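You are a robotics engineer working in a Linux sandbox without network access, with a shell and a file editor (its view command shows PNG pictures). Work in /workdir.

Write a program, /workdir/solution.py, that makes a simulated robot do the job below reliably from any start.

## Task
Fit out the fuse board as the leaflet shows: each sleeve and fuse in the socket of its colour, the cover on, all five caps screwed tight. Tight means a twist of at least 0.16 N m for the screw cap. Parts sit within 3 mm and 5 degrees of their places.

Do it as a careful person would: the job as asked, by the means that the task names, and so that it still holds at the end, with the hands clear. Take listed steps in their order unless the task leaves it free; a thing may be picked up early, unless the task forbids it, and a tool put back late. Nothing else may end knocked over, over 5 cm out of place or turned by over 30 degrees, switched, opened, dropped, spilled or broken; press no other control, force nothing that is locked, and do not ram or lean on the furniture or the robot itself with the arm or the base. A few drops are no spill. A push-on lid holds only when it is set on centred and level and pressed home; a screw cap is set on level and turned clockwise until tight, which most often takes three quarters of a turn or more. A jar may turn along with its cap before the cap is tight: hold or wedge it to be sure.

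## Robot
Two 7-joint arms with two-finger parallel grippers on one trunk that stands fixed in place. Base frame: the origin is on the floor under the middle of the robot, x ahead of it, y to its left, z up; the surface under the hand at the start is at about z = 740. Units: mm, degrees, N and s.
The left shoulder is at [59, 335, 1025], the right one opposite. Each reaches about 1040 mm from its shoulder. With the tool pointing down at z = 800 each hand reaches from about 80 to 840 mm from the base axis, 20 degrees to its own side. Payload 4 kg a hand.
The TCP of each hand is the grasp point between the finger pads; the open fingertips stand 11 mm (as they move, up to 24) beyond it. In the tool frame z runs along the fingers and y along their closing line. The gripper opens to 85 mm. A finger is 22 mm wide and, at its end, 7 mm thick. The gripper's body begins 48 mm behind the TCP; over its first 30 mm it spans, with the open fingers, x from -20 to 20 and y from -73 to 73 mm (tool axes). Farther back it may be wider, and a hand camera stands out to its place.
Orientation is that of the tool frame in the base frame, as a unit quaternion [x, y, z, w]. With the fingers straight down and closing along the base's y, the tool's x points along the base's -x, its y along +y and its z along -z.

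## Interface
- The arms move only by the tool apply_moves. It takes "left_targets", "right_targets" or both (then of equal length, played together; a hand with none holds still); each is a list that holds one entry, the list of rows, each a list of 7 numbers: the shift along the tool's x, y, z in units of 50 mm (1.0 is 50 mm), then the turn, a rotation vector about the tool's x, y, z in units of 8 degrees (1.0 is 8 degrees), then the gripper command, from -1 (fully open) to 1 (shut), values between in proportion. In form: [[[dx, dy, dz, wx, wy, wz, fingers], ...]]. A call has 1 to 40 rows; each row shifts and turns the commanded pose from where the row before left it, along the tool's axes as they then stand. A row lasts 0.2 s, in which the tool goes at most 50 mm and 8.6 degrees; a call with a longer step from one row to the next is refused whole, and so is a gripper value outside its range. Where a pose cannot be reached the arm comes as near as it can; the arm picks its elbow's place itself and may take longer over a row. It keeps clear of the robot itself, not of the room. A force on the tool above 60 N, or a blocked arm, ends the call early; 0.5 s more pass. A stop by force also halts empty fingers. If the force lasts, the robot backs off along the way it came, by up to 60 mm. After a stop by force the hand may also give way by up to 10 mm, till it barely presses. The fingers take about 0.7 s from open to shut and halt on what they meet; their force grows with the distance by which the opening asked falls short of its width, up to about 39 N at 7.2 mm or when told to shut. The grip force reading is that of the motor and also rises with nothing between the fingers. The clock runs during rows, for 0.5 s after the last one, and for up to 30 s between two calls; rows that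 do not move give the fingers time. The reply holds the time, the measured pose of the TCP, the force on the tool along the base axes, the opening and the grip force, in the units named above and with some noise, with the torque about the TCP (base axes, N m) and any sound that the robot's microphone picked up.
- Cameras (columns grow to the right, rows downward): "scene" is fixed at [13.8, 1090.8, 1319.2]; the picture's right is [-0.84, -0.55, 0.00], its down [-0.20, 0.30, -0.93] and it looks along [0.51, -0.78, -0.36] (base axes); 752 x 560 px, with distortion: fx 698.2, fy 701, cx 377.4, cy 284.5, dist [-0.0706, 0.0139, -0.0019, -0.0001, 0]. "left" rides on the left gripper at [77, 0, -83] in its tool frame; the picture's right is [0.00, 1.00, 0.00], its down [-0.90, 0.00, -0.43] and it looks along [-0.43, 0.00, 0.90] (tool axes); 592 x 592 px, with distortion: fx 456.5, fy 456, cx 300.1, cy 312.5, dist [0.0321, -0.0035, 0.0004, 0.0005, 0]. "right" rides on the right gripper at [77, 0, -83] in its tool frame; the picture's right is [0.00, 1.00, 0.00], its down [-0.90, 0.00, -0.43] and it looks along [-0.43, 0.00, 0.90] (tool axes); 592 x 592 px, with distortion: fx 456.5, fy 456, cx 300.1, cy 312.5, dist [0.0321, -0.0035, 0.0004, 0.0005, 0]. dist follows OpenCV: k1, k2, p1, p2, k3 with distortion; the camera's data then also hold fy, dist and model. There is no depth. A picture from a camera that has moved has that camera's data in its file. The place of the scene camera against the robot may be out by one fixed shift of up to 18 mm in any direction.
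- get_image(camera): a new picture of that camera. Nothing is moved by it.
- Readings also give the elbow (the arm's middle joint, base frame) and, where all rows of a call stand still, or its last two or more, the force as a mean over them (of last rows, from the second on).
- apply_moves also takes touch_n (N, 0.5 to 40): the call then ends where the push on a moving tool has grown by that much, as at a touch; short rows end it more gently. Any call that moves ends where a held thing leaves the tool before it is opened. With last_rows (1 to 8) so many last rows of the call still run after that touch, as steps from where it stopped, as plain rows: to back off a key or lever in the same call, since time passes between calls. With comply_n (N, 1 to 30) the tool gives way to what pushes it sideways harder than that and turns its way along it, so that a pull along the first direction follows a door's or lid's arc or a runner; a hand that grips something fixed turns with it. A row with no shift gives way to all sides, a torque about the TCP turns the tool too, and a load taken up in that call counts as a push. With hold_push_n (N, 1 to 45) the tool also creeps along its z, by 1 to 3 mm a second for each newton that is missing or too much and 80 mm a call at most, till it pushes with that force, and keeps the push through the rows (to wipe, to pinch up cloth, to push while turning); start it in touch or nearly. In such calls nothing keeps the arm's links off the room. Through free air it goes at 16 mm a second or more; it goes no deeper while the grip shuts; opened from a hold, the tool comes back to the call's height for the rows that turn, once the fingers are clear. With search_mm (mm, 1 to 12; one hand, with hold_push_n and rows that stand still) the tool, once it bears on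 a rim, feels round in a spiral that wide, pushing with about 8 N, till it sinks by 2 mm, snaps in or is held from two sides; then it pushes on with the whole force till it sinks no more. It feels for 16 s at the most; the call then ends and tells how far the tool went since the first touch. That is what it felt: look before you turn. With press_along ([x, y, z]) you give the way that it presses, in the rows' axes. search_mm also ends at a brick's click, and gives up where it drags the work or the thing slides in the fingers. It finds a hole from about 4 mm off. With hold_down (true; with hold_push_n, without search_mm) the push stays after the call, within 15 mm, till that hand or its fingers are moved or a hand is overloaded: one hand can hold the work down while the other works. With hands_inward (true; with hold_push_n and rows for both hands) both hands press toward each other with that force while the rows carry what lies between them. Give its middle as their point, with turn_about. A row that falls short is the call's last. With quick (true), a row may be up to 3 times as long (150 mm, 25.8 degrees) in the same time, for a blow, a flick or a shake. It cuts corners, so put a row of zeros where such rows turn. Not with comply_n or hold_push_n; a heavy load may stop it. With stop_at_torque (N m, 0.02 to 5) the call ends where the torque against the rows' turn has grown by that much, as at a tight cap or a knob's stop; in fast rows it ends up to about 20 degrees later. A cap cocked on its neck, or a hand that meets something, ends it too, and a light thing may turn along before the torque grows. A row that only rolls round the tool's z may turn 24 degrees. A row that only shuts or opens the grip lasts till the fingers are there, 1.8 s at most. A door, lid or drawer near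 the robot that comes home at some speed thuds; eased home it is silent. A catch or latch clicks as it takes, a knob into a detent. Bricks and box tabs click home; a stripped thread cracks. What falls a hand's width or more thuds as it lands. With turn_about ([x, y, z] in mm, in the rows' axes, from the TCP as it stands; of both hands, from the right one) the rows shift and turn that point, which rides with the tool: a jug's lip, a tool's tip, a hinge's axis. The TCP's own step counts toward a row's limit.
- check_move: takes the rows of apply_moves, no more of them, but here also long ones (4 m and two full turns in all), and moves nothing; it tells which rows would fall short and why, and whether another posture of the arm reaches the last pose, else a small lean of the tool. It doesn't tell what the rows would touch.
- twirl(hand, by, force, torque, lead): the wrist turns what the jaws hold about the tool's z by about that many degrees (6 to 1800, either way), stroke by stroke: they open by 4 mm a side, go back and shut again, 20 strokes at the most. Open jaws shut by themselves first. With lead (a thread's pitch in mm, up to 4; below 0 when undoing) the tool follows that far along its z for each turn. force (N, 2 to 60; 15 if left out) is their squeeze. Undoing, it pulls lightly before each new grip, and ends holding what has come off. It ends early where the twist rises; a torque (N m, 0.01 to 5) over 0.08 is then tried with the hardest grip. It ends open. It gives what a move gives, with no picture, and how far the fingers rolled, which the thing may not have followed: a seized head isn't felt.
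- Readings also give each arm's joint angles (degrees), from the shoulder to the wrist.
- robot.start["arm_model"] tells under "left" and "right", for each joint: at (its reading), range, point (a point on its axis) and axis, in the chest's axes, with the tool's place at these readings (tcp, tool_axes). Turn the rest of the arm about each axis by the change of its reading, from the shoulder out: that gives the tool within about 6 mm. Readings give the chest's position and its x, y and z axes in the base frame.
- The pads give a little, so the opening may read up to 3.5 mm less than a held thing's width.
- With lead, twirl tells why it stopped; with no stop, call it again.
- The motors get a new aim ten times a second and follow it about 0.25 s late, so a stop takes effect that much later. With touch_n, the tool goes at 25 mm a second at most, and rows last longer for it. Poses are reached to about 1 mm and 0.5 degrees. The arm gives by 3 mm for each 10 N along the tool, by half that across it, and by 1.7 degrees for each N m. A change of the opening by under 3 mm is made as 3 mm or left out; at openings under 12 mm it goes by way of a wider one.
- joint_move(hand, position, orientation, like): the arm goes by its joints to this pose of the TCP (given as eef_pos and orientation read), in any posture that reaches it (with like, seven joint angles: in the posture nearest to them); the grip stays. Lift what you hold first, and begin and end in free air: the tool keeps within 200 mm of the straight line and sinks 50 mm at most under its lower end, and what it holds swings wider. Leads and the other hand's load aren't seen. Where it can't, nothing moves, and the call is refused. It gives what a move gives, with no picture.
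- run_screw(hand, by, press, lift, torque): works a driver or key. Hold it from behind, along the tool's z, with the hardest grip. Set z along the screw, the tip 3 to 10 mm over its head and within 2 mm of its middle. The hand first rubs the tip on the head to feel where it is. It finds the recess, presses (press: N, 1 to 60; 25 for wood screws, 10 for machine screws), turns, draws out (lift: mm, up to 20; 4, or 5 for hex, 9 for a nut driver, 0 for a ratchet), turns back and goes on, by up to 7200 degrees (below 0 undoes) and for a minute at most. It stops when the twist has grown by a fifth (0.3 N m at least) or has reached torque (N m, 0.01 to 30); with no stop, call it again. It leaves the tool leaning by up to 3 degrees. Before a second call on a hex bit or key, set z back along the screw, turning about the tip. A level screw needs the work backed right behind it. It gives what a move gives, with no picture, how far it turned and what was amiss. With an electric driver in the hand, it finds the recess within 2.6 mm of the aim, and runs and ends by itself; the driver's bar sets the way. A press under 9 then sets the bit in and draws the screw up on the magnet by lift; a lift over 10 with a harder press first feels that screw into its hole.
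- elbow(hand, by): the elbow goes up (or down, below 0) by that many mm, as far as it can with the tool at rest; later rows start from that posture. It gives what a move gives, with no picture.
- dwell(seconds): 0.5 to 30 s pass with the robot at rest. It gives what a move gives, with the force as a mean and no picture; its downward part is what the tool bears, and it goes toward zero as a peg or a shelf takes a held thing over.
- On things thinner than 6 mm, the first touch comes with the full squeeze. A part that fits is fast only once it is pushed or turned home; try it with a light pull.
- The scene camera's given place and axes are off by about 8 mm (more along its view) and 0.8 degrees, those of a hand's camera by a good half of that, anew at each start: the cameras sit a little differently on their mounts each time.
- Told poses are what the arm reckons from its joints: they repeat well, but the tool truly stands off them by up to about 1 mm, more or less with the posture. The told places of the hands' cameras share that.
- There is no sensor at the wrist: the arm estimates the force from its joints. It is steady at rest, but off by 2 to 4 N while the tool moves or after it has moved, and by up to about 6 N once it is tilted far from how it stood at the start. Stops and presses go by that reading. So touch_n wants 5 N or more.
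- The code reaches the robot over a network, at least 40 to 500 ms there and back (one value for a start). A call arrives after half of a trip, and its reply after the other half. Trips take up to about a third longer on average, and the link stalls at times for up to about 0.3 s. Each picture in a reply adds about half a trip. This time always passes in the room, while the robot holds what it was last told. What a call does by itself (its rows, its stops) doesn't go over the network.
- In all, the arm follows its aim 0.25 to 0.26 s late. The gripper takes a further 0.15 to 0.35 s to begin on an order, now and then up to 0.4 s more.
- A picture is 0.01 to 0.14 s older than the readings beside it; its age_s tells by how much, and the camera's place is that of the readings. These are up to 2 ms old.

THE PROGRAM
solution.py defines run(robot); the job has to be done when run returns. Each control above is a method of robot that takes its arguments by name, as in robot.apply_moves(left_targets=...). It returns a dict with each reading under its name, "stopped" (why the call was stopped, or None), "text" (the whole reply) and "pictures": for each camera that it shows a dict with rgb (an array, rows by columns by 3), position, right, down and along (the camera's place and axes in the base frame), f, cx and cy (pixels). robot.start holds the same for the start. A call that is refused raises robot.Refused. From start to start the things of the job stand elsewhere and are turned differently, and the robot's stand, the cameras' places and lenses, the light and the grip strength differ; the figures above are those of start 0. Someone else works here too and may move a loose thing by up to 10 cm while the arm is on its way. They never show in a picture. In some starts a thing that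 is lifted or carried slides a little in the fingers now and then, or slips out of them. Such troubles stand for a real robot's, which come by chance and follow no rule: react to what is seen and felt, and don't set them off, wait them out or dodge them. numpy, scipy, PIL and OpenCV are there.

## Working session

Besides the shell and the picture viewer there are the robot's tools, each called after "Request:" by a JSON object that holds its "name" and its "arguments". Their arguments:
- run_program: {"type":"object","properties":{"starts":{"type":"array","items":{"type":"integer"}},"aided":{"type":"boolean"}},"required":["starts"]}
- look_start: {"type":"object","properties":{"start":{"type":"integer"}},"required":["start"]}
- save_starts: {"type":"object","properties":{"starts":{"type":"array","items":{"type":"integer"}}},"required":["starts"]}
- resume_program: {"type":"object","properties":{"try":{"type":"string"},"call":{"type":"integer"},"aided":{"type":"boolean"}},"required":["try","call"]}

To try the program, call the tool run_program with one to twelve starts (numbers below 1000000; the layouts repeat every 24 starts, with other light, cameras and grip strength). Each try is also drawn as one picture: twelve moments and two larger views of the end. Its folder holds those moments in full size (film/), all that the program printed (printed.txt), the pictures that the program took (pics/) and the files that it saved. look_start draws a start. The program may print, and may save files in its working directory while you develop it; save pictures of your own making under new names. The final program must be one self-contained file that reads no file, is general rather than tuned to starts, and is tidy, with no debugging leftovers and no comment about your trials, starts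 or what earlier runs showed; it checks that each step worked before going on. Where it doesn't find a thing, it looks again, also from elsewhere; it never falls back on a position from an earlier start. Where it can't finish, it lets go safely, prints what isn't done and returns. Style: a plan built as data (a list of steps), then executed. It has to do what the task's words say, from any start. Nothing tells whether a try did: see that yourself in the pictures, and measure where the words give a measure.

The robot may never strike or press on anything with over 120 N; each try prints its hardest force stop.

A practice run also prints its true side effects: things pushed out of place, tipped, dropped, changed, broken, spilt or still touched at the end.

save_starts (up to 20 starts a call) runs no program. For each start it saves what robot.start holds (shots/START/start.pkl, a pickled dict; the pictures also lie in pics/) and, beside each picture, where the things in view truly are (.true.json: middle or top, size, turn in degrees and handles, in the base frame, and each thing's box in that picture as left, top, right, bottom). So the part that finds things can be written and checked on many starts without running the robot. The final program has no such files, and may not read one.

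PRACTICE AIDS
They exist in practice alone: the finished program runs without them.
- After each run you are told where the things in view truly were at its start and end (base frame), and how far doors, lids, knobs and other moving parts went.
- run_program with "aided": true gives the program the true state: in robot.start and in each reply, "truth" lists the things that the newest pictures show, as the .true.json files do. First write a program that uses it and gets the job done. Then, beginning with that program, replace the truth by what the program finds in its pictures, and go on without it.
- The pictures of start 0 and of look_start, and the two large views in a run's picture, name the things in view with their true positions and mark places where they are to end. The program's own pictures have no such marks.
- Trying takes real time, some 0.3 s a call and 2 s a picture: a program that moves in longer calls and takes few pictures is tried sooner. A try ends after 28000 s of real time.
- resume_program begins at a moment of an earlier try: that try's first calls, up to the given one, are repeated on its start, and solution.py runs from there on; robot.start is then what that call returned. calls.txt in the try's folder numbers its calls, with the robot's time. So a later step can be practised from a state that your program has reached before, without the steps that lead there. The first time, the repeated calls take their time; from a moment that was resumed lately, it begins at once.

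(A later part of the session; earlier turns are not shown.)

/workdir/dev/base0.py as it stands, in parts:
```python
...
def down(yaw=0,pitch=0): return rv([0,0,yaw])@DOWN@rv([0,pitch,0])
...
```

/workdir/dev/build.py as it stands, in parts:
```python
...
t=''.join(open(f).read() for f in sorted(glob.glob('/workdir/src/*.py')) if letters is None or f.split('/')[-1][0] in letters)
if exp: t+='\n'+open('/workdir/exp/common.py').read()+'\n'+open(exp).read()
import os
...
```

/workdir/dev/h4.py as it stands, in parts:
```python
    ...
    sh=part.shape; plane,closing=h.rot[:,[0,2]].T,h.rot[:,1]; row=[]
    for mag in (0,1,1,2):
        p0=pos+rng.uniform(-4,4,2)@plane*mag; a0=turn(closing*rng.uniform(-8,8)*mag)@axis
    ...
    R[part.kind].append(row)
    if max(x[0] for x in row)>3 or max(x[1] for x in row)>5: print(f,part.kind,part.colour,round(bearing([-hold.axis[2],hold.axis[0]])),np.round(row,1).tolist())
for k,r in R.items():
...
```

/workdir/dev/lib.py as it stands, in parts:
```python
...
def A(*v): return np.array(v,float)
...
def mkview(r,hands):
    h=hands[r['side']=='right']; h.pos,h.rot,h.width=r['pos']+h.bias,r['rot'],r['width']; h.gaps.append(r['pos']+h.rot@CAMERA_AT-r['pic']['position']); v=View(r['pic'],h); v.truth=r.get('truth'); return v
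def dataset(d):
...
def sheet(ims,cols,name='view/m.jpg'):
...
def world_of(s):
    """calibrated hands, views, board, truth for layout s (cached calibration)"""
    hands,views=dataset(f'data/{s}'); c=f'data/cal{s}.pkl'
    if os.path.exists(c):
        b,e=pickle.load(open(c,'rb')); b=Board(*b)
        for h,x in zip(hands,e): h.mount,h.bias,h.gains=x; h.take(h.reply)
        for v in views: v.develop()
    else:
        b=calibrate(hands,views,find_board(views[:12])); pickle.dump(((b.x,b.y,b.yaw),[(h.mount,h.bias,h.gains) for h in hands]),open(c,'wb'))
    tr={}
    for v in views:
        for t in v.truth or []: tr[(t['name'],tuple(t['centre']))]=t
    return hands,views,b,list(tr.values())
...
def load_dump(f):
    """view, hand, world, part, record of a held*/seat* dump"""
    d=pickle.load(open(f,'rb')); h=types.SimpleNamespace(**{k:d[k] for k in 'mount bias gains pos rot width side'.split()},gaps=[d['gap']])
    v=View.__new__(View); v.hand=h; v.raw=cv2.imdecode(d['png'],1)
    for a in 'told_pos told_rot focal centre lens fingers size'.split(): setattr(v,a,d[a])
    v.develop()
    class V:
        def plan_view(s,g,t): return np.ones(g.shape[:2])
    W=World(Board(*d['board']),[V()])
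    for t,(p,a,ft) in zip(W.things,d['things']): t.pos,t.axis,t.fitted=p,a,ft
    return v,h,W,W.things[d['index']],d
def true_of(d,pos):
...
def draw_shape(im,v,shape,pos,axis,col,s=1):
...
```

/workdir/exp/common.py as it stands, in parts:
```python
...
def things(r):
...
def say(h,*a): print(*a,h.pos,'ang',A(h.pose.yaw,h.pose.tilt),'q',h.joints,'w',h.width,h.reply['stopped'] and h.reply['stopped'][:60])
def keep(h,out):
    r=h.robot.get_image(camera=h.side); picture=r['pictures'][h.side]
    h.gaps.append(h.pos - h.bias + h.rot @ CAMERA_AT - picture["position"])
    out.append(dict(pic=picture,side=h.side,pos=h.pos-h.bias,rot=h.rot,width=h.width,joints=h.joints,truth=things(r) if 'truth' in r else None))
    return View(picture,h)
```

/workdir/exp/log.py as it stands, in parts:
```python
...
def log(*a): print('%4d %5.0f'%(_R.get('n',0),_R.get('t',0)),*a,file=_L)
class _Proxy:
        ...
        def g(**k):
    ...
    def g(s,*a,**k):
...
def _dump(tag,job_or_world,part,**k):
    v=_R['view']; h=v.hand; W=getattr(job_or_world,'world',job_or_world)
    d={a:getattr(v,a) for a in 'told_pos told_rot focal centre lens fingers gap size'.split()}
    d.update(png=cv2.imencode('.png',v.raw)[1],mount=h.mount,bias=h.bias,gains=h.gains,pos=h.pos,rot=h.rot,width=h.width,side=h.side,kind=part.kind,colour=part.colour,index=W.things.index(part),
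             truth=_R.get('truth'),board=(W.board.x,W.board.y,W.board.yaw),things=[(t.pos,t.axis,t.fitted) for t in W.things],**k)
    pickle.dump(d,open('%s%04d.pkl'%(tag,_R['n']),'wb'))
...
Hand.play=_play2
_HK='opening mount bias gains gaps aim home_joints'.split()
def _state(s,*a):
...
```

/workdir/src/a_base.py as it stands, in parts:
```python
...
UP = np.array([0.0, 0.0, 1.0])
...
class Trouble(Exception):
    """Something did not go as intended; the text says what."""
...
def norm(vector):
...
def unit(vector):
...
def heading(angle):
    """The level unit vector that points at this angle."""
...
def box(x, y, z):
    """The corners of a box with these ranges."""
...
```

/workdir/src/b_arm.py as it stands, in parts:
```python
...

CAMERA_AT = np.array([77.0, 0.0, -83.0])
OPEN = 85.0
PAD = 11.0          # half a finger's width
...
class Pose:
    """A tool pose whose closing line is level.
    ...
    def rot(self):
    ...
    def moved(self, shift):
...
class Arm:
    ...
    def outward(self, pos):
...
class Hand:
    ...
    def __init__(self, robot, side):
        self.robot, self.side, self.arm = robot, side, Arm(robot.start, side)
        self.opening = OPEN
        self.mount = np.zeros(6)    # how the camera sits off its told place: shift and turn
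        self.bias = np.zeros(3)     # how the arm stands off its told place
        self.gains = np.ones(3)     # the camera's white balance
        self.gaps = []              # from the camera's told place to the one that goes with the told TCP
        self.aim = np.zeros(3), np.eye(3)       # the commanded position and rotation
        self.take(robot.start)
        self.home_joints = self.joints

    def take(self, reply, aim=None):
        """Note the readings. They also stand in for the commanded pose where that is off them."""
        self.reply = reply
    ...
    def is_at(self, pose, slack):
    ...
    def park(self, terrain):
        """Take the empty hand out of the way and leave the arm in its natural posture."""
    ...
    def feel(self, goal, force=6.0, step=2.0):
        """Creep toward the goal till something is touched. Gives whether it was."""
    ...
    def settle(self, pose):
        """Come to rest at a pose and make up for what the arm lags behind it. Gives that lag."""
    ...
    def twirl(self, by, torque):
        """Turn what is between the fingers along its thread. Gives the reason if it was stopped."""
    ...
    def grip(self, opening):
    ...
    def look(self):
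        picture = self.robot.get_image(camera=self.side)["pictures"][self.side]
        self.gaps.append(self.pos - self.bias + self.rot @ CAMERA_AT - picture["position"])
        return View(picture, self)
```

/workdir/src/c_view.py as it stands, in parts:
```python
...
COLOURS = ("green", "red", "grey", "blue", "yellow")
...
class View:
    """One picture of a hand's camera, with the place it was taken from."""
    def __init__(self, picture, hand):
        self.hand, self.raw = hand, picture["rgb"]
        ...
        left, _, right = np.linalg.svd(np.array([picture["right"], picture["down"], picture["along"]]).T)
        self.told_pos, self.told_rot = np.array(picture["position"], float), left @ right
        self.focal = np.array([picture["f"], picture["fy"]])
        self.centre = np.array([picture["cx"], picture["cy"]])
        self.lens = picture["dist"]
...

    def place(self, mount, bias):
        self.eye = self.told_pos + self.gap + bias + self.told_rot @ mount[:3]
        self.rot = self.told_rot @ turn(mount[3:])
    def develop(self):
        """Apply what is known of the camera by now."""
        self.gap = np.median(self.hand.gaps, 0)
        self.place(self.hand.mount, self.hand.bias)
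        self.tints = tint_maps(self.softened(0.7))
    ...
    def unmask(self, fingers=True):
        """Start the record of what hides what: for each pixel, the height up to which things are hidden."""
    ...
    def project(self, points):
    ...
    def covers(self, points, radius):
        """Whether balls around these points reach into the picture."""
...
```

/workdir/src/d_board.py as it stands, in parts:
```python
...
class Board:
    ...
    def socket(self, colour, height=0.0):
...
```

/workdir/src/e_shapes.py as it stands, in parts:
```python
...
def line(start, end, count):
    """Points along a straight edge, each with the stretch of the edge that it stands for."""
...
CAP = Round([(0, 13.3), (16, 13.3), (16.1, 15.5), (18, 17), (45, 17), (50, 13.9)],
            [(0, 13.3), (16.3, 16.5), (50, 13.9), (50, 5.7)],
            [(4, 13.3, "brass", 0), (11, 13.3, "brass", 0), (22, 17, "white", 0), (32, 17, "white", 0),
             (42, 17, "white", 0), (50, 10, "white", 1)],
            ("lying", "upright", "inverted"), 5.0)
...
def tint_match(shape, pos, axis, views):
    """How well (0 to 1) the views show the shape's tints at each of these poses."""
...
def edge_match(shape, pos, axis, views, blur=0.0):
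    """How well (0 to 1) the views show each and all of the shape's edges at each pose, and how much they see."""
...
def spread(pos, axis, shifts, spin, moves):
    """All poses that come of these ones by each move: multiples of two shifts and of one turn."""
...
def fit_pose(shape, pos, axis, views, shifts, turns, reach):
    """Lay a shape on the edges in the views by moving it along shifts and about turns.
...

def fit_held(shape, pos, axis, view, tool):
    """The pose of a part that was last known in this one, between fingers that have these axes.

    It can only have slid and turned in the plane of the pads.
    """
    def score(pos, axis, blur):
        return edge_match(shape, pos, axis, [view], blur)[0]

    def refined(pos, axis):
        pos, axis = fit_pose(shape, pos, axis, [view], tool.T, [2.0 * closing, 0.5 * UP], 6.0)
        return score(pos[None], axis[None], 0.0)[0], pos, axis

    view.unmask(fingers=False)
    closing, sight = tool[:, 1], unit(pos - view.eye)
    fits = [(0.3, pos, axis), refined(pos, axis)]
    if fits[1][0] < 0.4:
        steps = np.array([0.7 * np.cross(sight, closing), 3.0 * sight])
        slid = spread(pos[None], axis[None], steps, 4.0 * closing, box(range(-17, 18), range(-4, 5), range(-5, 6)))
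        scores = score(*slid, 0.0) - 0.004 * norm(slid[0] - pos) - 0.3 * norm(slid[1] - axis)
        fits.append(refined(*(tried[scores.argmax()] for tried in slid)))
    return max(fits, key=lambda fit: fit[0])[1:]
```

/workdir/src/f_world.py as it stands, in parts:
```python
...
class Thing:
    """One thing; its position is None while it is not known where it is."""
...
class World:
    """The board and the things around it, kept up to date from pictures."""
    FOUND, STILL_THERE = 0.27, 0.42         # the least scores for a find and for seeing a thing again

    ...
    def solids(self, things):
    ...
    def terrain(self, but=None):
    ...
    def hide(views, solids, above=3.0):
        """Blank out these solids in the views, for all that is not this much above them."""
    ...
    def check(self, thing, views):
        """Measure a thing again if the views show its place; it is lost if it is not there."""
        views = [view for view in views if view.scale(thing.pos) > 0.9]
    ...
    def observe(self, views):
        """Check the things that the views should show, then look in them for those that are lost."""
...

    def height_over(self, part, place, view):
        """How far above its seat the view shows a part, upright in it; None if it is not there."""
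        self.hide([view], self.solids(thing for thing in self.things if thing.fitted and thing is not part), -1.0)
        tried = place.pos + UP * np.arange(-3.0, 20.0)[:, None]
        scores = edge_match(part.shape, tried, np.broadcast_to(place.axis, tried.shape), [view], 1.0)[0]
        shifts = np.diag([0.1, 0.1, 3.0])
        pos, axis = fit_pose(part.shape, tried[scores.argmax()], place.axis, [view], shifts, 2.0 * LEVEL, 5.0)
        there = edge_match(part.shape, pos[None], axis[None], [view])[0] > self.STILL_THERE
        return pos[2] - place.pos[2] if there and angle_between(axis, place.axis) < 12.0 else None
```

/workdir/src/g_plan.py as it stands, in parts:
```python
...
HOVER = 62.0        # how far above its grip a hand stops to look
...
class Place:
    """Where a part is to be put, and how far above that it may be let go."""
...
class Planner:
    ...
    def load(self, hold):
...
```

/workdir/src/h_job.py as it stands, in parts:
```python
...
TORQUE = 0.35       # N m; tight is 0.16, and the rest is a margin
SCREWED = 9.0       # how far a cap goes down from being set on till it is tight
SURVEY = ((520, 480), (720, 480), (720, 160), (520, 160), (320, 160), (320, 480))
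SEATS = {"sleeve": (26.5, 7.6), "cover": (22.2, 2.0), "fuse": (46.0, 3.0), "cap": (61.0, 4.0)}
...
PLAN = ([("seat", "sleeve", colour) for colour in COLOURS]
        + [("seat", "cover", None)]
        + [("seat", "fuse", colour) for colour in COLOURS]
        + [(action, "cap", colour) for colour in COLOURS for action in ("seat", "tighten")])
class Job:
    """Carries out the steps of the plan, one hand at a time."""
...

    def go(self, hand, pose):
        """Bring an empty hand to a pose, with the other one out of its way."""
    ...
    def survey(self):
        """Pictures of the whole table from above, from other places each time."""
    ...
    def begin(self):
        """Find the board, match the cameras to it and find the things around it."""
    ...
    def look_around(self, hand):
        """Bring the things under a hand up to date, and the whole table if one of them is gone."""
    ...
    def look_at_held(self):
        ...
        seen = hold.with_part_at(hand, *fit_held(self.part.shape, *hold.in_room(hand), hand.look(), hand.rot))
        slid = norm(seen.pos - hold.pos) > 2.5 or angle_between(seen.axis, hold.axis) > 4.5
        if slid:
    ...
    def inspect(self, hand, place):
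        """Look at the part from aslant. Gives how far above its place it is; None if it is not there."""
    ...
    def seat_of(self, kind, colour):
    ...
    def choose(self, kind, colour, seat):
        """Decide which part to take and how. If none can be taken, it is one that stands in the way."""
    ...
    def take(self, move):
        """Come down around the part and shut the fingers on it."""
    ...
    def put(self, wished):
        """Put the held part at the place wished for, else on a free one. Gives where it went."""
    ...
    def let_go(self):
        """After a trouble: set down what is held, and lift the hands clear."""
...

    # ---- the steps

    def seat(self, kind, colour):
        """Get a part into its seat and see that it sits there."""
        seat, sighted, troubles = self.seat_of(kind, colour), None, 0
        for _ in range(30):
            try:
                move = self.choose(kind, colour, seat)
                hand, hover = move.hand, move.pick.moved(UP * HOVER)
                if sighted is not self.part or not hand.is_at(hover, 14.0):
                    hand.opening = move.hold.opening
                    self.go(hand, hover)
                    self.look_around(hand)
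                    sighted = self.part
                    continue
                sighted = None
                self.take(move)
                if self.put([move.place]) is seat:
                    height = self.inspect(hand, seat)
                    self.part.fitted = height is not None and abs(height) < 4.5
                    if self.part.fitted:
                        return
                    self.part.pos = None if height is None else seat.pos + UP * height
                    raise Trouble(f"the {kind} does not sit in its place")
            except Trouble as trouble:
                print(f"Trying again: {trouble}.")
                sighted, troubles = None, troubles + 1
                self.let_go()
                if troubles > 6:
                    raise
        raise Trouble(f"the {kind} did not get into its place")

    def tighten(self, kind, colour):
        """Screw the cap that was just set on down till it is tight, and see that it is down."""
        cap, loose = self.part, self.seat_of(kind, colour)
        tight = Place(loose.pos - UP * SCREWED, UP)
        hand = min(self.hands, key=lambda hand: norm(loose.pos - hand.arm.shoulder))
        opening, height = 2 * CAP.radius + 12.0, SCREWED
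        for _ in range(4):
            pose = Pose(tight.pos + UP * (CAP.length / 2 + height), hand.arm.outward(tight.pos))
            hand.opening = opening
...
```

View /workdir/view/m.jpg

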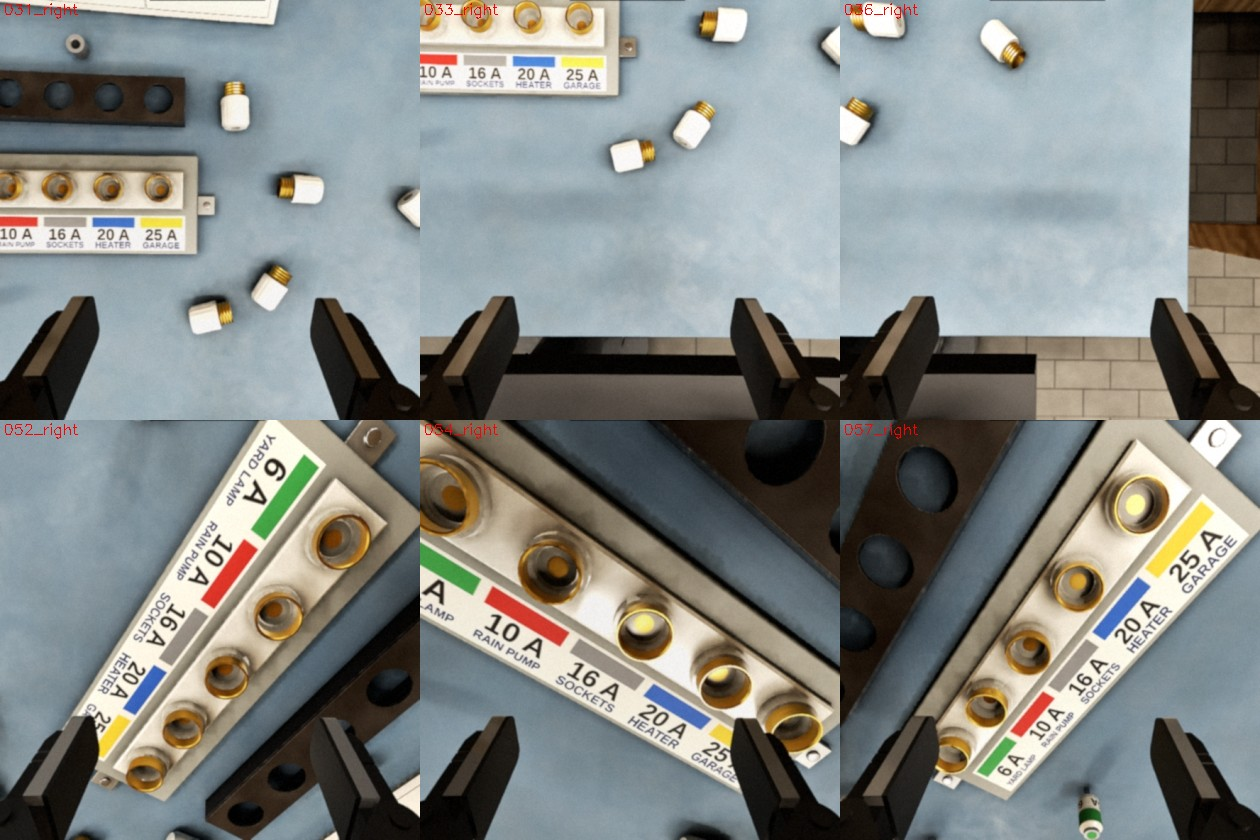

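```bash
cd /workdir; python - <<'E'
import pickle,glob,numpy as np
np.set_printoptions(precision=2,suppress=True,linewidth=200)
for s in (6,7,5):
    d=pickle.load(open(sorted(glob.glob(f'/workdir/runs/023_start{s}/state*'))[-1],'rb'))
    for h in d['hands']: g=np.array(h['gaps']); print(s,len(g),np.median(g,0),g.std(0),np.median(g[:9],0))
d=pickle.load(open('runs/023_start6/held0271.pkl','rb')); print(d['focal'],d['centre'],d['lens'],d['size'])
print((d['told_pos']-d['pos'])@d['rot'],d['rot'].T@d['told_rot'])
d=pickle.load(open('runs/023_start6/held0306.pkl','rb')); print(d['focal'],d['centre'],d['lens'],d['size'])
E
cat > dev/f1.py <<'E'
exec(open('/workdir/dev/lib.py').read())
ims=[]
for f in sys.argv[1:]:
    v,h,W,part,d=load_dump(f); im=v.raw.copy()
    for c in v.fingers[0::4]:
        P=np.rint(v.project(c)).astype(int)
        for i in range(8):
            for b in (1,2,4):
                if not i&b: cv2.line(im,tuple(P[i]),tuple(P[i|b]),(255,0,255),1)
    ims.append(im[250:,80:510])
sheet(ims,3)
E
python dev/f1.py runs/023_start6/held0271.pkl runs/023_start6/held0306.pkl runs/023_start3/held0367.pkl $(ls runs/023_start6/seat*.pkl | sed -n '1p;6p;15p')
```

```text
6 85 [-1.01  0.28 -0.06] [0.22 0.25 0.18] [-0.82  0.19 -0.03]
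6 62 [0.38 0.58 4.2 ] [1.1  1.16 0.62] [0.49 0.71 4.24]
7 59 [-0.19 -1.5  -0.02] [0.16 0.19 0.17] [-0.21 -1.48 -0.03]
7 20 [-0.72  0.37  0.32] [0.18 0.23 0.18] [-0.72  0.36  0.31]
5 30 [ 1.18 -1.02  0.  ] [0.19 0.21 0.22] [ 1.18 -1.1   0.03]
5 40 [-0.7  -0.39  0.25] [0.18 0.22 0.18] [-0.82 -0.3   0.31]
[456.5 456. ] [300.1 312.5] [ 0.03 -0.    0.    0.    0.  ] [592 592]
[ 74.44   0.12 -79.67] [[ 0.   -0.9  -0.43]
 [ 1.    0.    0.  ]
 [-0.   -0.43  0.9 ]]
[456.5 456. ] [300.1 312.5] [ 0.03 -0.    0.    0.    0.  ] [592 592]
```

View /workdir/view/m.jpg

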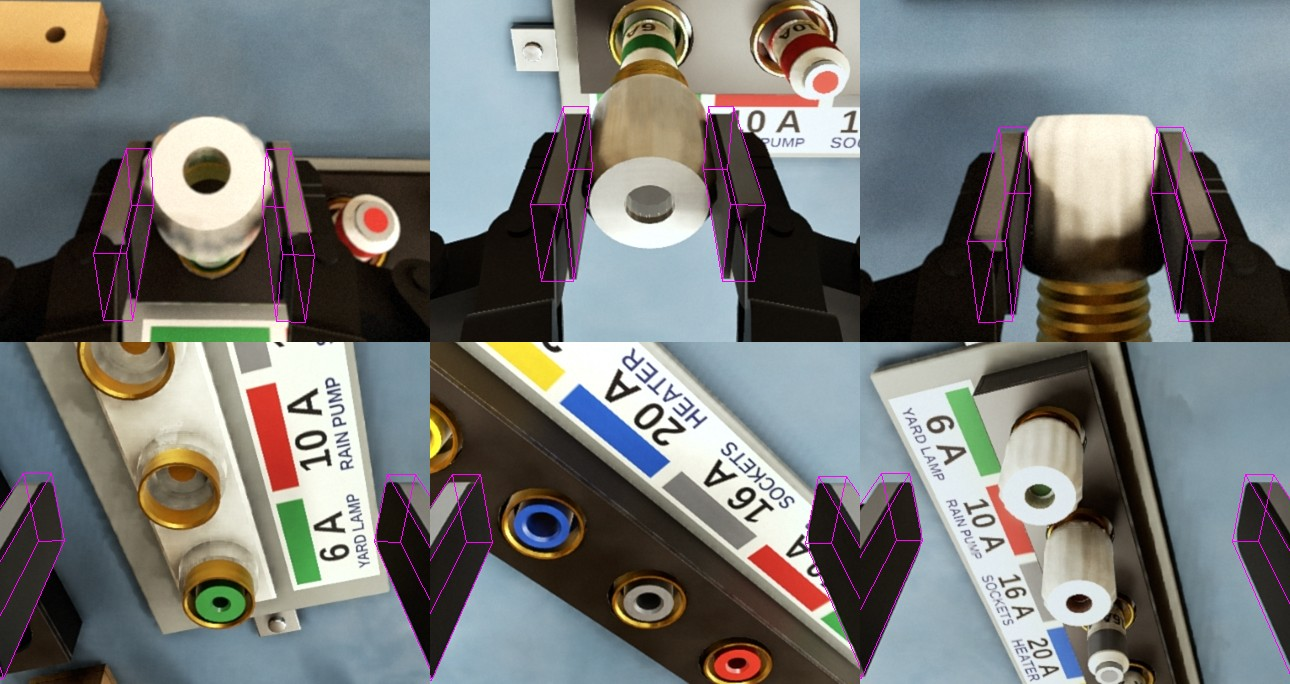

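```bash
cd /workdir; cat > dev/i1.py <<'E'
exec(open('/workdir/dev/lib.py').read())
ims=[]
for f in sys.argv[1:]:
    v,h,W,part,d=load_dump(f); pos,axis=d['place']; t=true_of(d,pos)
    im=cv2.resize(v.raw,None,fx=2,fy=2,interpolation=cv2.INTER_CUBIC); draw_shape(im,v,part.shape,pos,axis,(255,0,255),2)
    c=(v.project(pos)*2).astype(int); y=min(c[1]-150,im.shape[0]-300); im=im[y:y+300,c[0]-160:c[0]+160].copy()
    cv2.putText(im,f[-20:-4],(3,14),0,.5,(255,0,0),1); ims.append(im); print(f,d['result'],t and (A(*t['centre'])-pos,t['tilt']))
sheet(ims,4)
E
export OMP_NUM_THREADS=1 OPENBLAS_NUM_THREADS=1; python dev/i1.py runs/023_start6/seat0261.pkl runs/023_start6/seat0210.pkl runs/023_start3/seat0262.pkl runs/023_start2/seat0223.pkl runs/023_start2/seat0187.pkl runs/023_start5/seat0163.pkl runs/023_start6/seat0314.pkl runs/023_start6/seat0323.pkl
```

```text
runs/023_start6/seat0261.pkl 4.246170876235624 (array([ 0.31, -0.7 ,  0.  ]), 0)
runs/023_start6/seat0210.pkl 3.255606640965084 (array([-0.17, -0.7 ,  0.  ]), 0)
runs/023_start3/seat0262.pkl 3.326778675016726 (array([ 0.72, -0.54,  0.  ]), 0)
runs/023_start2/seat0223.pkl 3.013656370633612 (array([0.2 , 0.21, 0.  ]), 0)
runs/023_start2/seat0187.pkl -3.8597493305943544 (array([-0.72,  0.21, -0.2 ]), 0)
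runs/023_start5/seat0163.pkl -3.008765691206122 (array([-0.35, -0.38, -0.2 ]), 0)
runs/023_start6/seat0314.pkl 2.533453617733471 (array([-0. ,  0.3,  0. ]), 0)
runs/023_start6/seat0323.pkl 1.4103720650761034 (array([-0. ,  0.3,  0. ]), 0)
```

View /workdir/view/m.jpg

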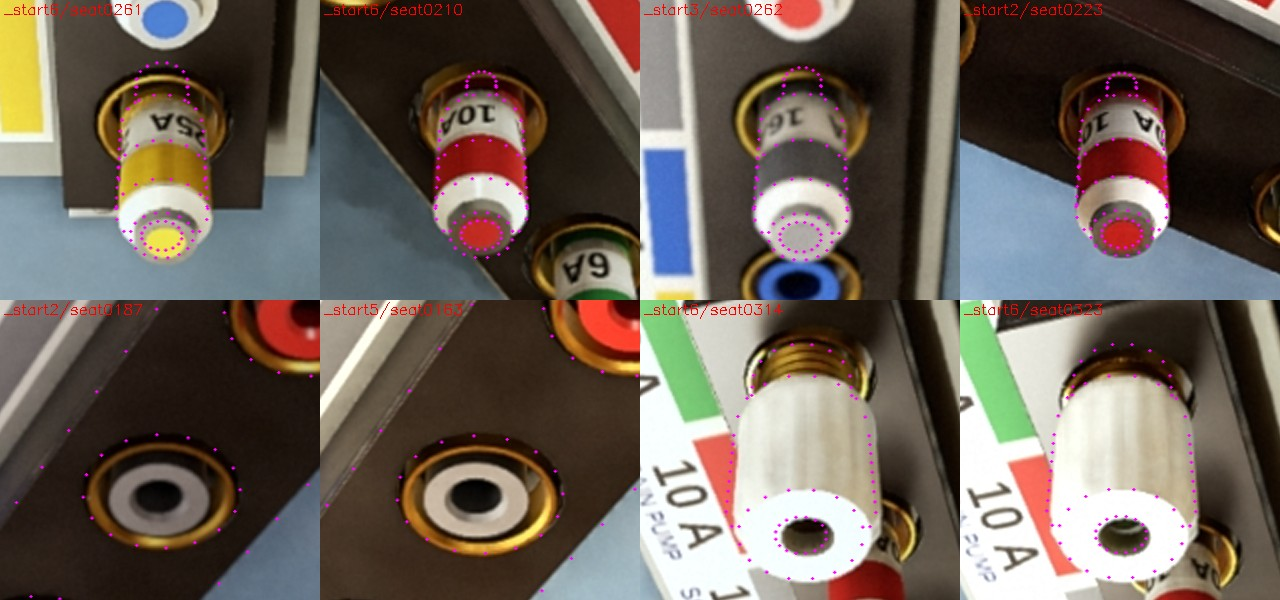

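```bash
cd /workdir; cat > dev/ed.py <<'E'
def sub(p,*pairs):
    p='/workdir/'+p; t=open(p).read()
    for a,b in pairs:
        assert t.count(a)==1,(p,a,t.count(a)); t=t.replace(a,b)
    open(p,'w').write(t)
def between(p,a,b,new):
    p='/workdir/'+p; t=open(p).read(); i=t.index(a); j=t.index(b,i) if b else len(t); open(p,'w').write(t[:i]+new+t[j:])
E
python - <<'E'
exec(open('/workdir/dev/ed.py').read())
between('src/f_world.py','    def height_over',None,'''    def height_over(self, part, place, view):
        """How far above its seat the view shows a part, upright in it; None if it is not there."""
        self.hide([view], self.solids(thing for thing in self.things if thing.fitted and thing is not part), -1.0)
        shifts = box((-0.6, 0.0, 0.6), (-0.6, 0.0, 0.6), np.arange(-4.0, 20.0, 0.5))
        poses = place.pos + shifts, np.broadcast_to(place.axis, shifts.shape)
        scores = edge_match(part.shape, *poses, [view])[0] * tint_match(part.shape, *poses, [view]) ** 0.25
        return shifts[scores.argmax(), 2] if scores.max() > self.IN_SEAT else None


''')
sub('src/f_world.py',("    FOUND, STILL_THERE = 0.27, 0.42         # the least scores for a find and for seeing a thing again","    FOUND, STILL_THERE, IN_SEAT = 0.27, 0.42, 0.4       # the least scores that count as seeing a thing"))
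sub('src/c_view.py',
("        self.told_pos, self.told_rot = np.array(picture[\"position\"], float), left @ right\n","        self.told_pos, self.told_rot = hand.pos - hand.bias + hand.rot @ hand.camera_at, left @ right\n"),
("self.told_pos + self.gap + bias","self.told_pos + bias"),("        self.gap = np.median(self.hand.gaps, 0)\n",""))
sub('src/b_arm.py',("CAMERA_AT = np.array([77.0, 0.0, -83.0])\n",""),
("        self.gaps = []              # from the camera's told place to the one that goes with the told TCP\n",""),
("        self.home_joints = self.joints\n\n    def take","        self.home_joints = self.joints\n        self.camera_at = (robot.start[\"pictures\"][side][\"position\"] - self.pos) @ self.rot\n\n    def take"),
('''        picture = self.robot.get_image(camera=self.side)["pictures"][self.side]
        self.gaps.append(self.pos - self.bias + self.rot @ CAMERA_AT - picture["position"])
        return View(picture, self)
''','''        return View(self.robot.get_image(camera=self.side)["pictures"][self.side], self)
'''))
sub('exp/log.py',("fingers gap size","fingers size"),("gains gaps aim","gains camera_at aim"))
sub('dev/lib.py',("h.gaps.append(r['pos']+h.rot@CAMERA_AT-r['pic']['position']); ",""),(",gaps=[d['gap']])",")"),
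("    v.develop()\n    class V","    v.told_pos=v.told_pos+d.get('gap',0); v.develop()\n    class V"))
between('exp/common.py','def keep',None,'')
between('src/e_shapes.py','def fit_held',None,'''def fit_held(shape, pos, axis, view, tool):
    """The pose of a part that was last known in this one, between fingers that have these axes.

    It can only have slid and turned in the plane of the pads. A shift along the line of sight
    hardly shows, so that is believed only if it makes the outline fit clearly better.
    """
    def score(pos, axis):
        return edge_match(shape, pos, axis, [view])[0]

    def refined(pos, axis, shifts, doubt):
        pos, axis = fit_pose(shape, pos, axis, [view], shifts, [2.0 * closing, 0.5 * UP], 6.0)
        return score(pos[None], axis[None])[0] - doubt, pos, axis

    view.unmask(fingers=False)
    closing, sight = tool[:, 1], unit(pos - view.eye)
    across = np.cross(sight, closing)
    fits = [(0.3, pos, axis), refined(pos, axis, [across, closing], 0.0), refined(pos, axis, tool.T, 0.1)]
    if max(fit[0] for fit in fits) < 0.4:
        slides = box(range(-17, 18), range(-4, 5), range(-5, 6))
        slid = spread(pos[None], axis[None], np.array([0.7 * across, 3.0 * sight]), 4.0 * closing, slides)
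        best = np.argmax(score(*slid) - 0.004 * norm(slid[0] - pos) - 0.3 * norm(slid[1] - axis))
        fits.append(refined(slid[0][best], slid[1][best], tool.T, 0.1))
    return max(fits, key=lambda fit: fit[0])[1:]


''')
E
rm data/cal*.pkl
cat > dev/i2.py <<'E'
exec(open('/workdir/dev/lib.py').read())
import collections
R=collections.defaultdict(list); N=collections.defaultdict(list)
def ho(W,part,pos,axis,v):
    v.unmask(); W.hide([v],W.solids(t for t in W.things if t.fitted and t is not part),-1.)
    shifts=box((-.6,0,.6),(-.6,0,.6),np.arange(-4.,20.,.5)); poses=pos+shifts,np.broadcast_to(axis,shifts.shape)
    e=edge_match(part.shape,*poses,[v])[0]; t=tint_match(part.shape,*poses,[v]); s=e*t**.25; i=s.argmax()
    return shifts[i,2],s[i],e[i],t[i]
for f in sorted(glob.glob('runs/%s*/seat*.pkl'%sys.argv[1])):
    v,h,W,part,d=load_dump(f); pos,axis=d['place']; t=true_of(d,pos)
    r=ho(W,part,pos,axis,v); dz=t['centre'][2]-pos[2] if t and norm(A(*t['centre'])-pos)<25 else None
    if dz is None: print(f,'not there',r); continue
    R[part.kind].append((r[0]-dz,*r[1:]))
    if abs(r[0]-dz)>2.5 or r[1]<.45: print(f,part.kind,part.colour,A(*r),dz)
    if part.kind!='cover':
        nxt=pos-heading(W.board.yaw+90)*60
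        if norm(nxt[:2]-W.board.socket('grey')[:2])<125 and v.covers(nxt,-15.):
            W.things[d['index']].fitted=True; p2=part if part.kind=='cap' else (W.fuses if part.kind=='fuse' else W.sleeves)[COLOURS[COLOURS.index(part.colour)+1]]
            if p2 is part: p2=Thing('cap',CAP)
            N[part.kind].append(ho(W,p2,nxt,axis,v))
for k in R: r=np.array(R[k]); print(k,len(r),'min',r.min(0),'med',np.median(r,0),'max',r.max(0))
for k in N: r=np.array(N[k]); print('neg',k,len(r),'top',r[np.argsort(-r[:,1])[:3]].tolist().__repr__()[:0],r[np.argsort(-r[:,1])[:3]].ravel())
E
export OMP_NUM_THREADS=1 OPENBLAS_NUM_THREADS=1; python dev/i2.py 023 &  sed -i 's/for mag in (0,1,1,2)/for mag in (0,.5,.5,1)/; s/>3 or max(x\[1\] for x in row)>5/>4.5 or max(x[1] for x in row)>7 or row[0][0]>2/' dev/h4.py; python dev/h4.py 'runs/023_start[12357]' > view/h4.txt; wait; cat view/h4.txt
```

```text
runs/023_start1/seat0078.pkl sleeve red [4.   0.3  0.38 0.41] -0.5
runs/023_start1/seat0409.pkl cap None [-0.5   0.42  0.54  0.37] 0.0
runs/023_start2/seat0431.pkl cap None [1.   0.43 0.55 0.37] 0.0
runs/023_start2/seat0475.pkl cap None [1.   0.4  0.51 0.38] 0.0
runs/023_start5/seat0374.pkl cap None [0.5  0.42 0.53 0.38] 0.0
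runs/023_start5/seat0383.pkl cap None [0.5  0.4  0.51 0.38] 0.0
runs/023_start6/seat0314.pkl cap None [0.5  0.38 0.48 0.38] 0.0
runs/023_start6/seat0423.pkl cap None [2.   0.38 0.48 0.37] 2.0
runs/023_start6/seat0432.pkl cap None [0.5  0.44 0.56 0.38] 0.0
runs/023_start7/seat0286.pkl cap None [1.   0.43 0.56 0.37] 0.0
runs/023_start7/seat0390.pkl cap None [-1.5   0.43  0.55  0.38] 0.0
sleeve 30 min [-1.    0.3   0.38  0.41] med [0.5  0.68 0.71 0.85] max [4.5  0.75 0.78 0.87]
cover 6 min [0.2  0.53 0.54 0.8 ] med [0.2  0.56 0.59 0.86] max [1.2  0.65 0.68 0.87]
fuse 30 min [-1.5   0.55  0.61  0.53] med [0.25 0.69 0.74 0.74] max [2.   0.74 0.78 0.83]
cap 64 min [-2.    0.38  0.48  0.36] med [0.5  0.5  0.64 0.38] max [2.5  0.56 0.71 0.38]
neg sleeve 24 top  [5.   0.25 0.35 0.27 4.5  0.17 0.25 0.24 3.5  0.17 0.34 0.06]
neg fuse 24 top  [-1.5   0.17  0.27  0.15 -2.    0.17  0.25  0.18 19.5   0.13  0.19  0.21]
neg cap 52 top  [-4.    0.26  0.33  0.38 -3.5   0.26  0.33  0.35 -4.    0.24  0.31  0.36]
runs/023_start1/held0121.pkl sleeve yellow 0 [[0.1, 1.5], [1.8, 1.1], [1.0, 6.5], [3.1, 7.7]]
runs/023_start1/held0173.pkl fuse red 0 [[0.8, 0.2], [2.4, 0.8], [2.0, 2.9], [6.3, 8.1]]
runs/023_start1/held0401.pkl cap None 65 [[0.1, 0.1], [6.8, 3.8], [1.6, 0.9], [1.3, 0.4]]
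runs/023_start2/held0144.pkl sleeve yellow 0 [[0.8, 1.3], [0.9, 1.3], [0.9, 11.2], [1.6, 5.3]]
runs/023_start2/held0215.pkl fuse red 12 [[0.4, 0.2], [1.7, 0.5], [1.9, 0.1], [6.9, 6.9]]
runs/023_start2/held0271.pkl fuse yellow 115 [[0.3, 3.2], [1.2, 1.0], [0.4, 7.9], [4.7, 5.2]]
runs/023_start3/held0161.pkl sleeve yellow 12 [[0.3, 1.2], [0.3, 0.7], [0.3, 1.2], [1.3, 10.8]]
runs/023_start3/held0216.pkl fuse green 12 [[0.3, 0.6], [1.7, 1.1], [0.4, 0.5], [4.0, 7.8]]
runs/023_start3/held0294.pkl fuse yellow 25 [[0.1, 1.5], [0.8, 0.4], [1.7, 3.2], [4.1, 10.2]]
runs/023_start7/held0070.pkl sleeve red 25 [[0.2, 0.2], [0.7, 0.1], [1.8, 0.3], [1.2, 7.0]]
runs/023_start7/held0136.pkl sleeve blue 0 [[0.7, 1.6], [1.6, 1.4], [0.9, 1.5], [5.3, 5.0]]
runs/023_start7/held0227.pkl fuse grey 0 [[0.4, 0.5], [1.3, 1.4], [2.4, 0.6], [5.0, 0.5]]
sleeve 32 median  [0.37 1.18 0.99 1.94] max [1.01 2.24 2.06 5.28] ang [1.47 1.34 1.37 1.68]
cover 5 median  [0.33 0.83 1.29 1.32] max [0.52 0.97 2.13 2.18] ang [0.88 0.65 1.15 1.5 ]
fuse 25 median  [0.41 1.05 1.33 1.87] max [0.77 2.46 2.38 6.93] ang [0.48 0.61 0.57 1.74]
cap 30 median  [0.34 1.23 1.26 1.69] max [1.11 6.83 3.58 3.95] ang [0.39 0.47 0.76 0.56]
54.931981563568115
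```

```bash
cd /workdir; export OMP_NUM_THREADS=1 OPENBLAS_NUM_THREADS=1; sed -i 's/v,h,W,part,d=load_dump(f); pos,axis=d\[.place.\]; t=true_of(d,pos)/&; W.hide([v],W.solids(x for x in W.things if x.fitted and x is not part),-1.); v.raw=np.where((v.hidden>770)[...,None],v.raw\/\/2,v.raw)/' dev/i1.py; python dev/i1.py runs/023_start1/seat0078.pkl runs/023_start1/seat0061.pkl runs/023_start1/seat0409.pkl runs/023_start6/seat0423.pkl; grep -n "^  7[0-9]" runs/023_start1/log.txt
```

```text
runs/023_start1/seat0078.pkl 0.4032918170581752 (array([-1.24, -0.58, -0.5 ]), 0)
runs/023_start1/seat0061.pkl -0.6026835308982754 (array([-0.14, -1.57, -0.5 ]), 0)
runs/023_start1/seat0409.pkl 1.3097063135194276 (array([-0.53, -0.58,  0.  ]), 0)
runs/023_start6/seat0423.pkl 1.5190399297646309 (array([-0.52,  0.3 ,  2.  ]), 0)
7:  70   172   held  d [0. 0. 0.] ang 0.0 same was err [ 0.2  0.4 -0.3] tilt 0
8:  74   180   lower ok yaw 0 tilt 0 at [597.9 130.6 801.3] off [-0.1  0.6 -1.5] touch 
9:  78   187   height 0.4 err [1.2 0.6 0.5] tilt 0
```

View /workdir/view/m.jpg

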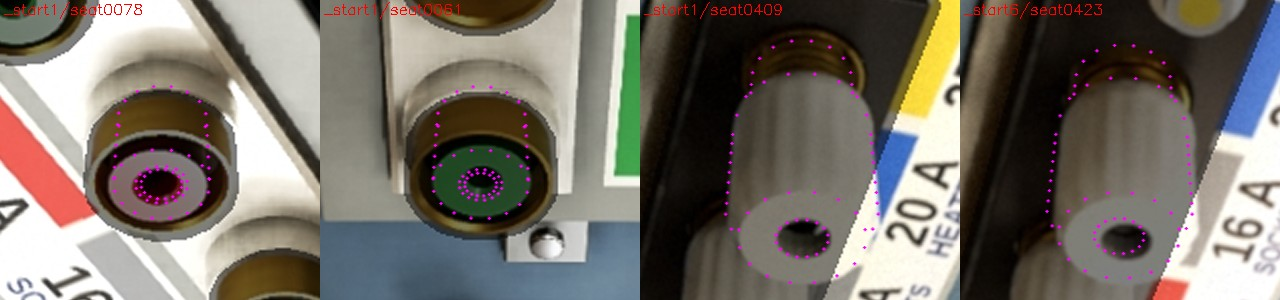

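```bash
cd /workdir; python - <<'E'
exec(open('/workdir/dev/ed.py').read())
sub('src/f_world.py',('''        poses = place.pos + shifts, np.broadcast_to(place.axis, shifts.shape)
        scores = edge_match(part.shape, *poses, [view])[0] * tint_match(part.shape, *poses, [view]) ** 0.25
''','''        scores = edge_match(part.shape, place.pos + shifts, np.broadcast_to(place.axis, shifts.shape), [view])[0]
'''))
E
export OMP_NUM_THREADS=1 OPENBLAS_NUM_THREADS=1; sed -i 's/s=e\*t\*\*.25/s=e/' dev/i2.py; python dev/i2.py 023; sed -n '/^ 457/,/^ 50[0-9]/p' runs/023_start6/log.txt | cut -c1-150 | head -14
```

```text
sleeve 30 min [-1.    0.68  0.68  0.01] med [0.5  0.71 0.71 0.85] max [2.5  0.79 0.79 0.87]
cover 6 min [0.2  0.54 0.54 0.8 ] med [0.2  0.59 0.59 0.86] max [1.2  0.68 0.68 0.87]
fuse 30 min [-1.5   0.61  0.61  0.51] med [0.5  0.74 0.74 0.72] max [2.   0.78 0.78 0.83]
cap 64 min [-2.    0.48  0.48  0.36] med [0.5  0.64 0.64 0.38] max [2.   0.71 0.71 0.38]
neg sleeve 24 top  [0.   0.37 0.37 0.01 5.   0.35 0.35 0.27 3.5  0.34 0.34 0.06]
neg fuse 24 top  [-2.    0.28  0.28  0.1  -1.5   0.27  0.27  0.01 -2.    0.26  0.26  0.05]
neg cap 52 top  [-4.    0.35  0.35  0.3  -4.    0.33  0.33  0.33 -4.    0.32  0.32  0.29]
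 457  1363   STOP apply_moves stopped in row 3 (right hand): it sank and bears again, or is held from two sides; the commanded pose is now the measure
 457  1363   SEARCH ["right joints allow a turn about the tool's z of: [360.0, -180.0]", 'the right tool went since the first touch: [0.0, -0.1, -0.1]
 457  1363   lower FAILED yaw 60 tilt 65 at [ 591.7 -112.5  818.9] off [0.3 1.5 0.9] touch 
 458  1366   STOP apply_moves stopped in row 4 (right hand): the held thing left the tool; the commanded pose is now the measured one
 458  1366 >>> Trying again: the right arm did not get there: stopped in row 4 (right hand): the held thing left the tool; the commanded pose is now t
 460  1369 let_go
 486  1410 survey; lost: [' cap']
 486  1410 >>> Trying again: the cap is nowhere to be seen.
 486  1410 let_go
 513  1459 survey; lost: [' cap']
 513  1459 >>> Trying again: the cap is nowhere to be seen.
 513  1459 let_go
 541  1514 survey; lost: [' cap']
 541  1514 >>> Trying again: the cap is nowhere to be seen.
```

```bash
cd /workdir; python - <<'E'
exec(open('/workdir/dev/ed.py').read())
sub('src/f_world.py',("0.27, 0.42, 0.4 ","0.27, 0.42, 0.43"))
between('src/h_job.py','    # ---- the steps',None,'''    # ---- the steps

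    def see_seated(self, hand, seat):
        """Note whether the part sits in its seat, rests higher up in it or is not there."""
        height = self.inspect(hand, seat)
        self.part.fitted = height is not None and abs(height) < 3.5
        self.part.pos, self.part.axis = (None, None) if height is None else (seat.pos + UP * height, seat.axis)

    def seat(self, kind, colour):
        """Get a part into its seat and see that it sits there."""
        seat, sighted = self.seat_of(kind, colour), None
        if self.part and self.part.pos is None:
            self.world.observe([min(self.hands, key=lambda hand: hand.pos[2]).look()])
            if self.part.pos is None and self.part.kind == kind and self.part.colour in (colour, None):
                self.see_seated(self.nearest(seat), seat)
                if self.part.fitted:
                    return
            if self.part.pos is None:
                self.world.observe(self.survey())
        for _ in range(20):
            move = self.choose(kind, colour, seat)
            hand, hover = move.hand, move.pick.moved(UP * HOVER)
            if sighted is not self.part or not hand.is_at(hover, 14.0):
                hand.opening = move.hold.opening
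                self.go(hand, hover)
                self.look_around(hand)
                sighted = self.part
                continue
            sighted = None
            self.take(move)
            if self.put([move.place]) is seat:
                self.see_seated(hand, seat)
                if self.part.fitted:
                    return
                raise Trouble(f"the {kind} does not sit in its place")
        raise Trouble(f"the {kind} did not get into its place")

    def turn_cap(self, hand, by):
        """Take the cap from above and turn it. Gives whether the twist rose to TORQUE."""
        cap, opening = self.part, 2 * CAP.radius + 12.0
        pose = Pose(cap.pos + UP * CAP.length / 2, hand.arm.outward(cap.pos))
        hand.opening = opening
        self.go(hand, pose.moved(UP * HOVER))
        if hand.feel(pose, force=9.0, step=5.0):
            raise Trouble("the fingers met something on their way to the cap")
        hand.settle(pose)
        stopped = hand.twirl(by, TORQUE)
        hand.grip(opening)
        hand.move(hand.pose.moved(UP * HOVER))
        return "torque" in (stopped or "")

    def tighten(self, kind, colour):
        """Screw the cap that was just set on down till it is tight, and see that it is down."""
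        if not self.part.fitted:
            self.seat(kind, colour)
        cap, tight = self.part, Place(self.seat_of(kind, colour).pos - UP * SCREWED, UP)
        hand = self.nearest(tight)
        for _ in range(3):
            stiff = self.turn_cap(hand, 1080.0)
            height = self.inspect(hand, tight)
            if height is None:
                cap.fitted, cap.pos = False, None
                raise Trouble("the cap is no longer on its socket")
            cap.pos = tight.pos + UP * height
            if stiff and height < 3.5:
                return
            if stiff:
                self.turn_cap(hand, -360.0)
                raise Trouble("the cap jammed before it was down")
        raise Trouble("the cap did not come tight")

    def carry_out(self, action, kind, colour):
        """Do one step of the plan, trying again after each trouble."""
        for tries_left in reversed(range(TRIES)):
            try:
                return getattr(self, action)(kind, colour)
            except Trouble as trouble:
                if not tries_left:
                    raise
                print(f"Trying again: {trouble}.")
                self.let_go()

    def finish(self):
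        self.let_go()
        for hand in sorted(self.hands, key=lambda hand: hand.is_at(hand.arm.home, 10.0)):
            hand.park(self.terrain())


def run(robot):
    job, steps = Job(robot), list(PLAN)
    try:
        job.begin()
        while steps:
            job.carry_out(*steps[0])
            del steps[0]
    except (Trouble, robot.Refused) as trouble:
        print(f"Stopped: {trouble}.")
    try:
        job.finish()
    except (Trouble, robot.Refused) as trouble:
        print(f"The hands are not clear: {trouble}.")
    left = ", ".join(" ".join(filter(None, (action, colour, kind))) for action, kind, colour in steps)
    print(f"Not done: {left}." if steps else "The fuse board is fitted out.")
''')
sub('src/h_job.py',("SURVEY = (","TRIES = 8           # for each step\nSURVEY = ("),
('''    def go(self, hand, pose):''','''    def nearest(self, place):
        return min(self.hands, key=lambda hand: norm(place.pos - hand.arm.shoulder))

    def go(self, hand, pose):'''),
("norm(seen.pos - hold.pos) > 2.5 or","norm(seen.pos - hold.pos) > 1.8 or"))
E
python dev/build.py exp/log.py
```

```text
built 1686 lines
```

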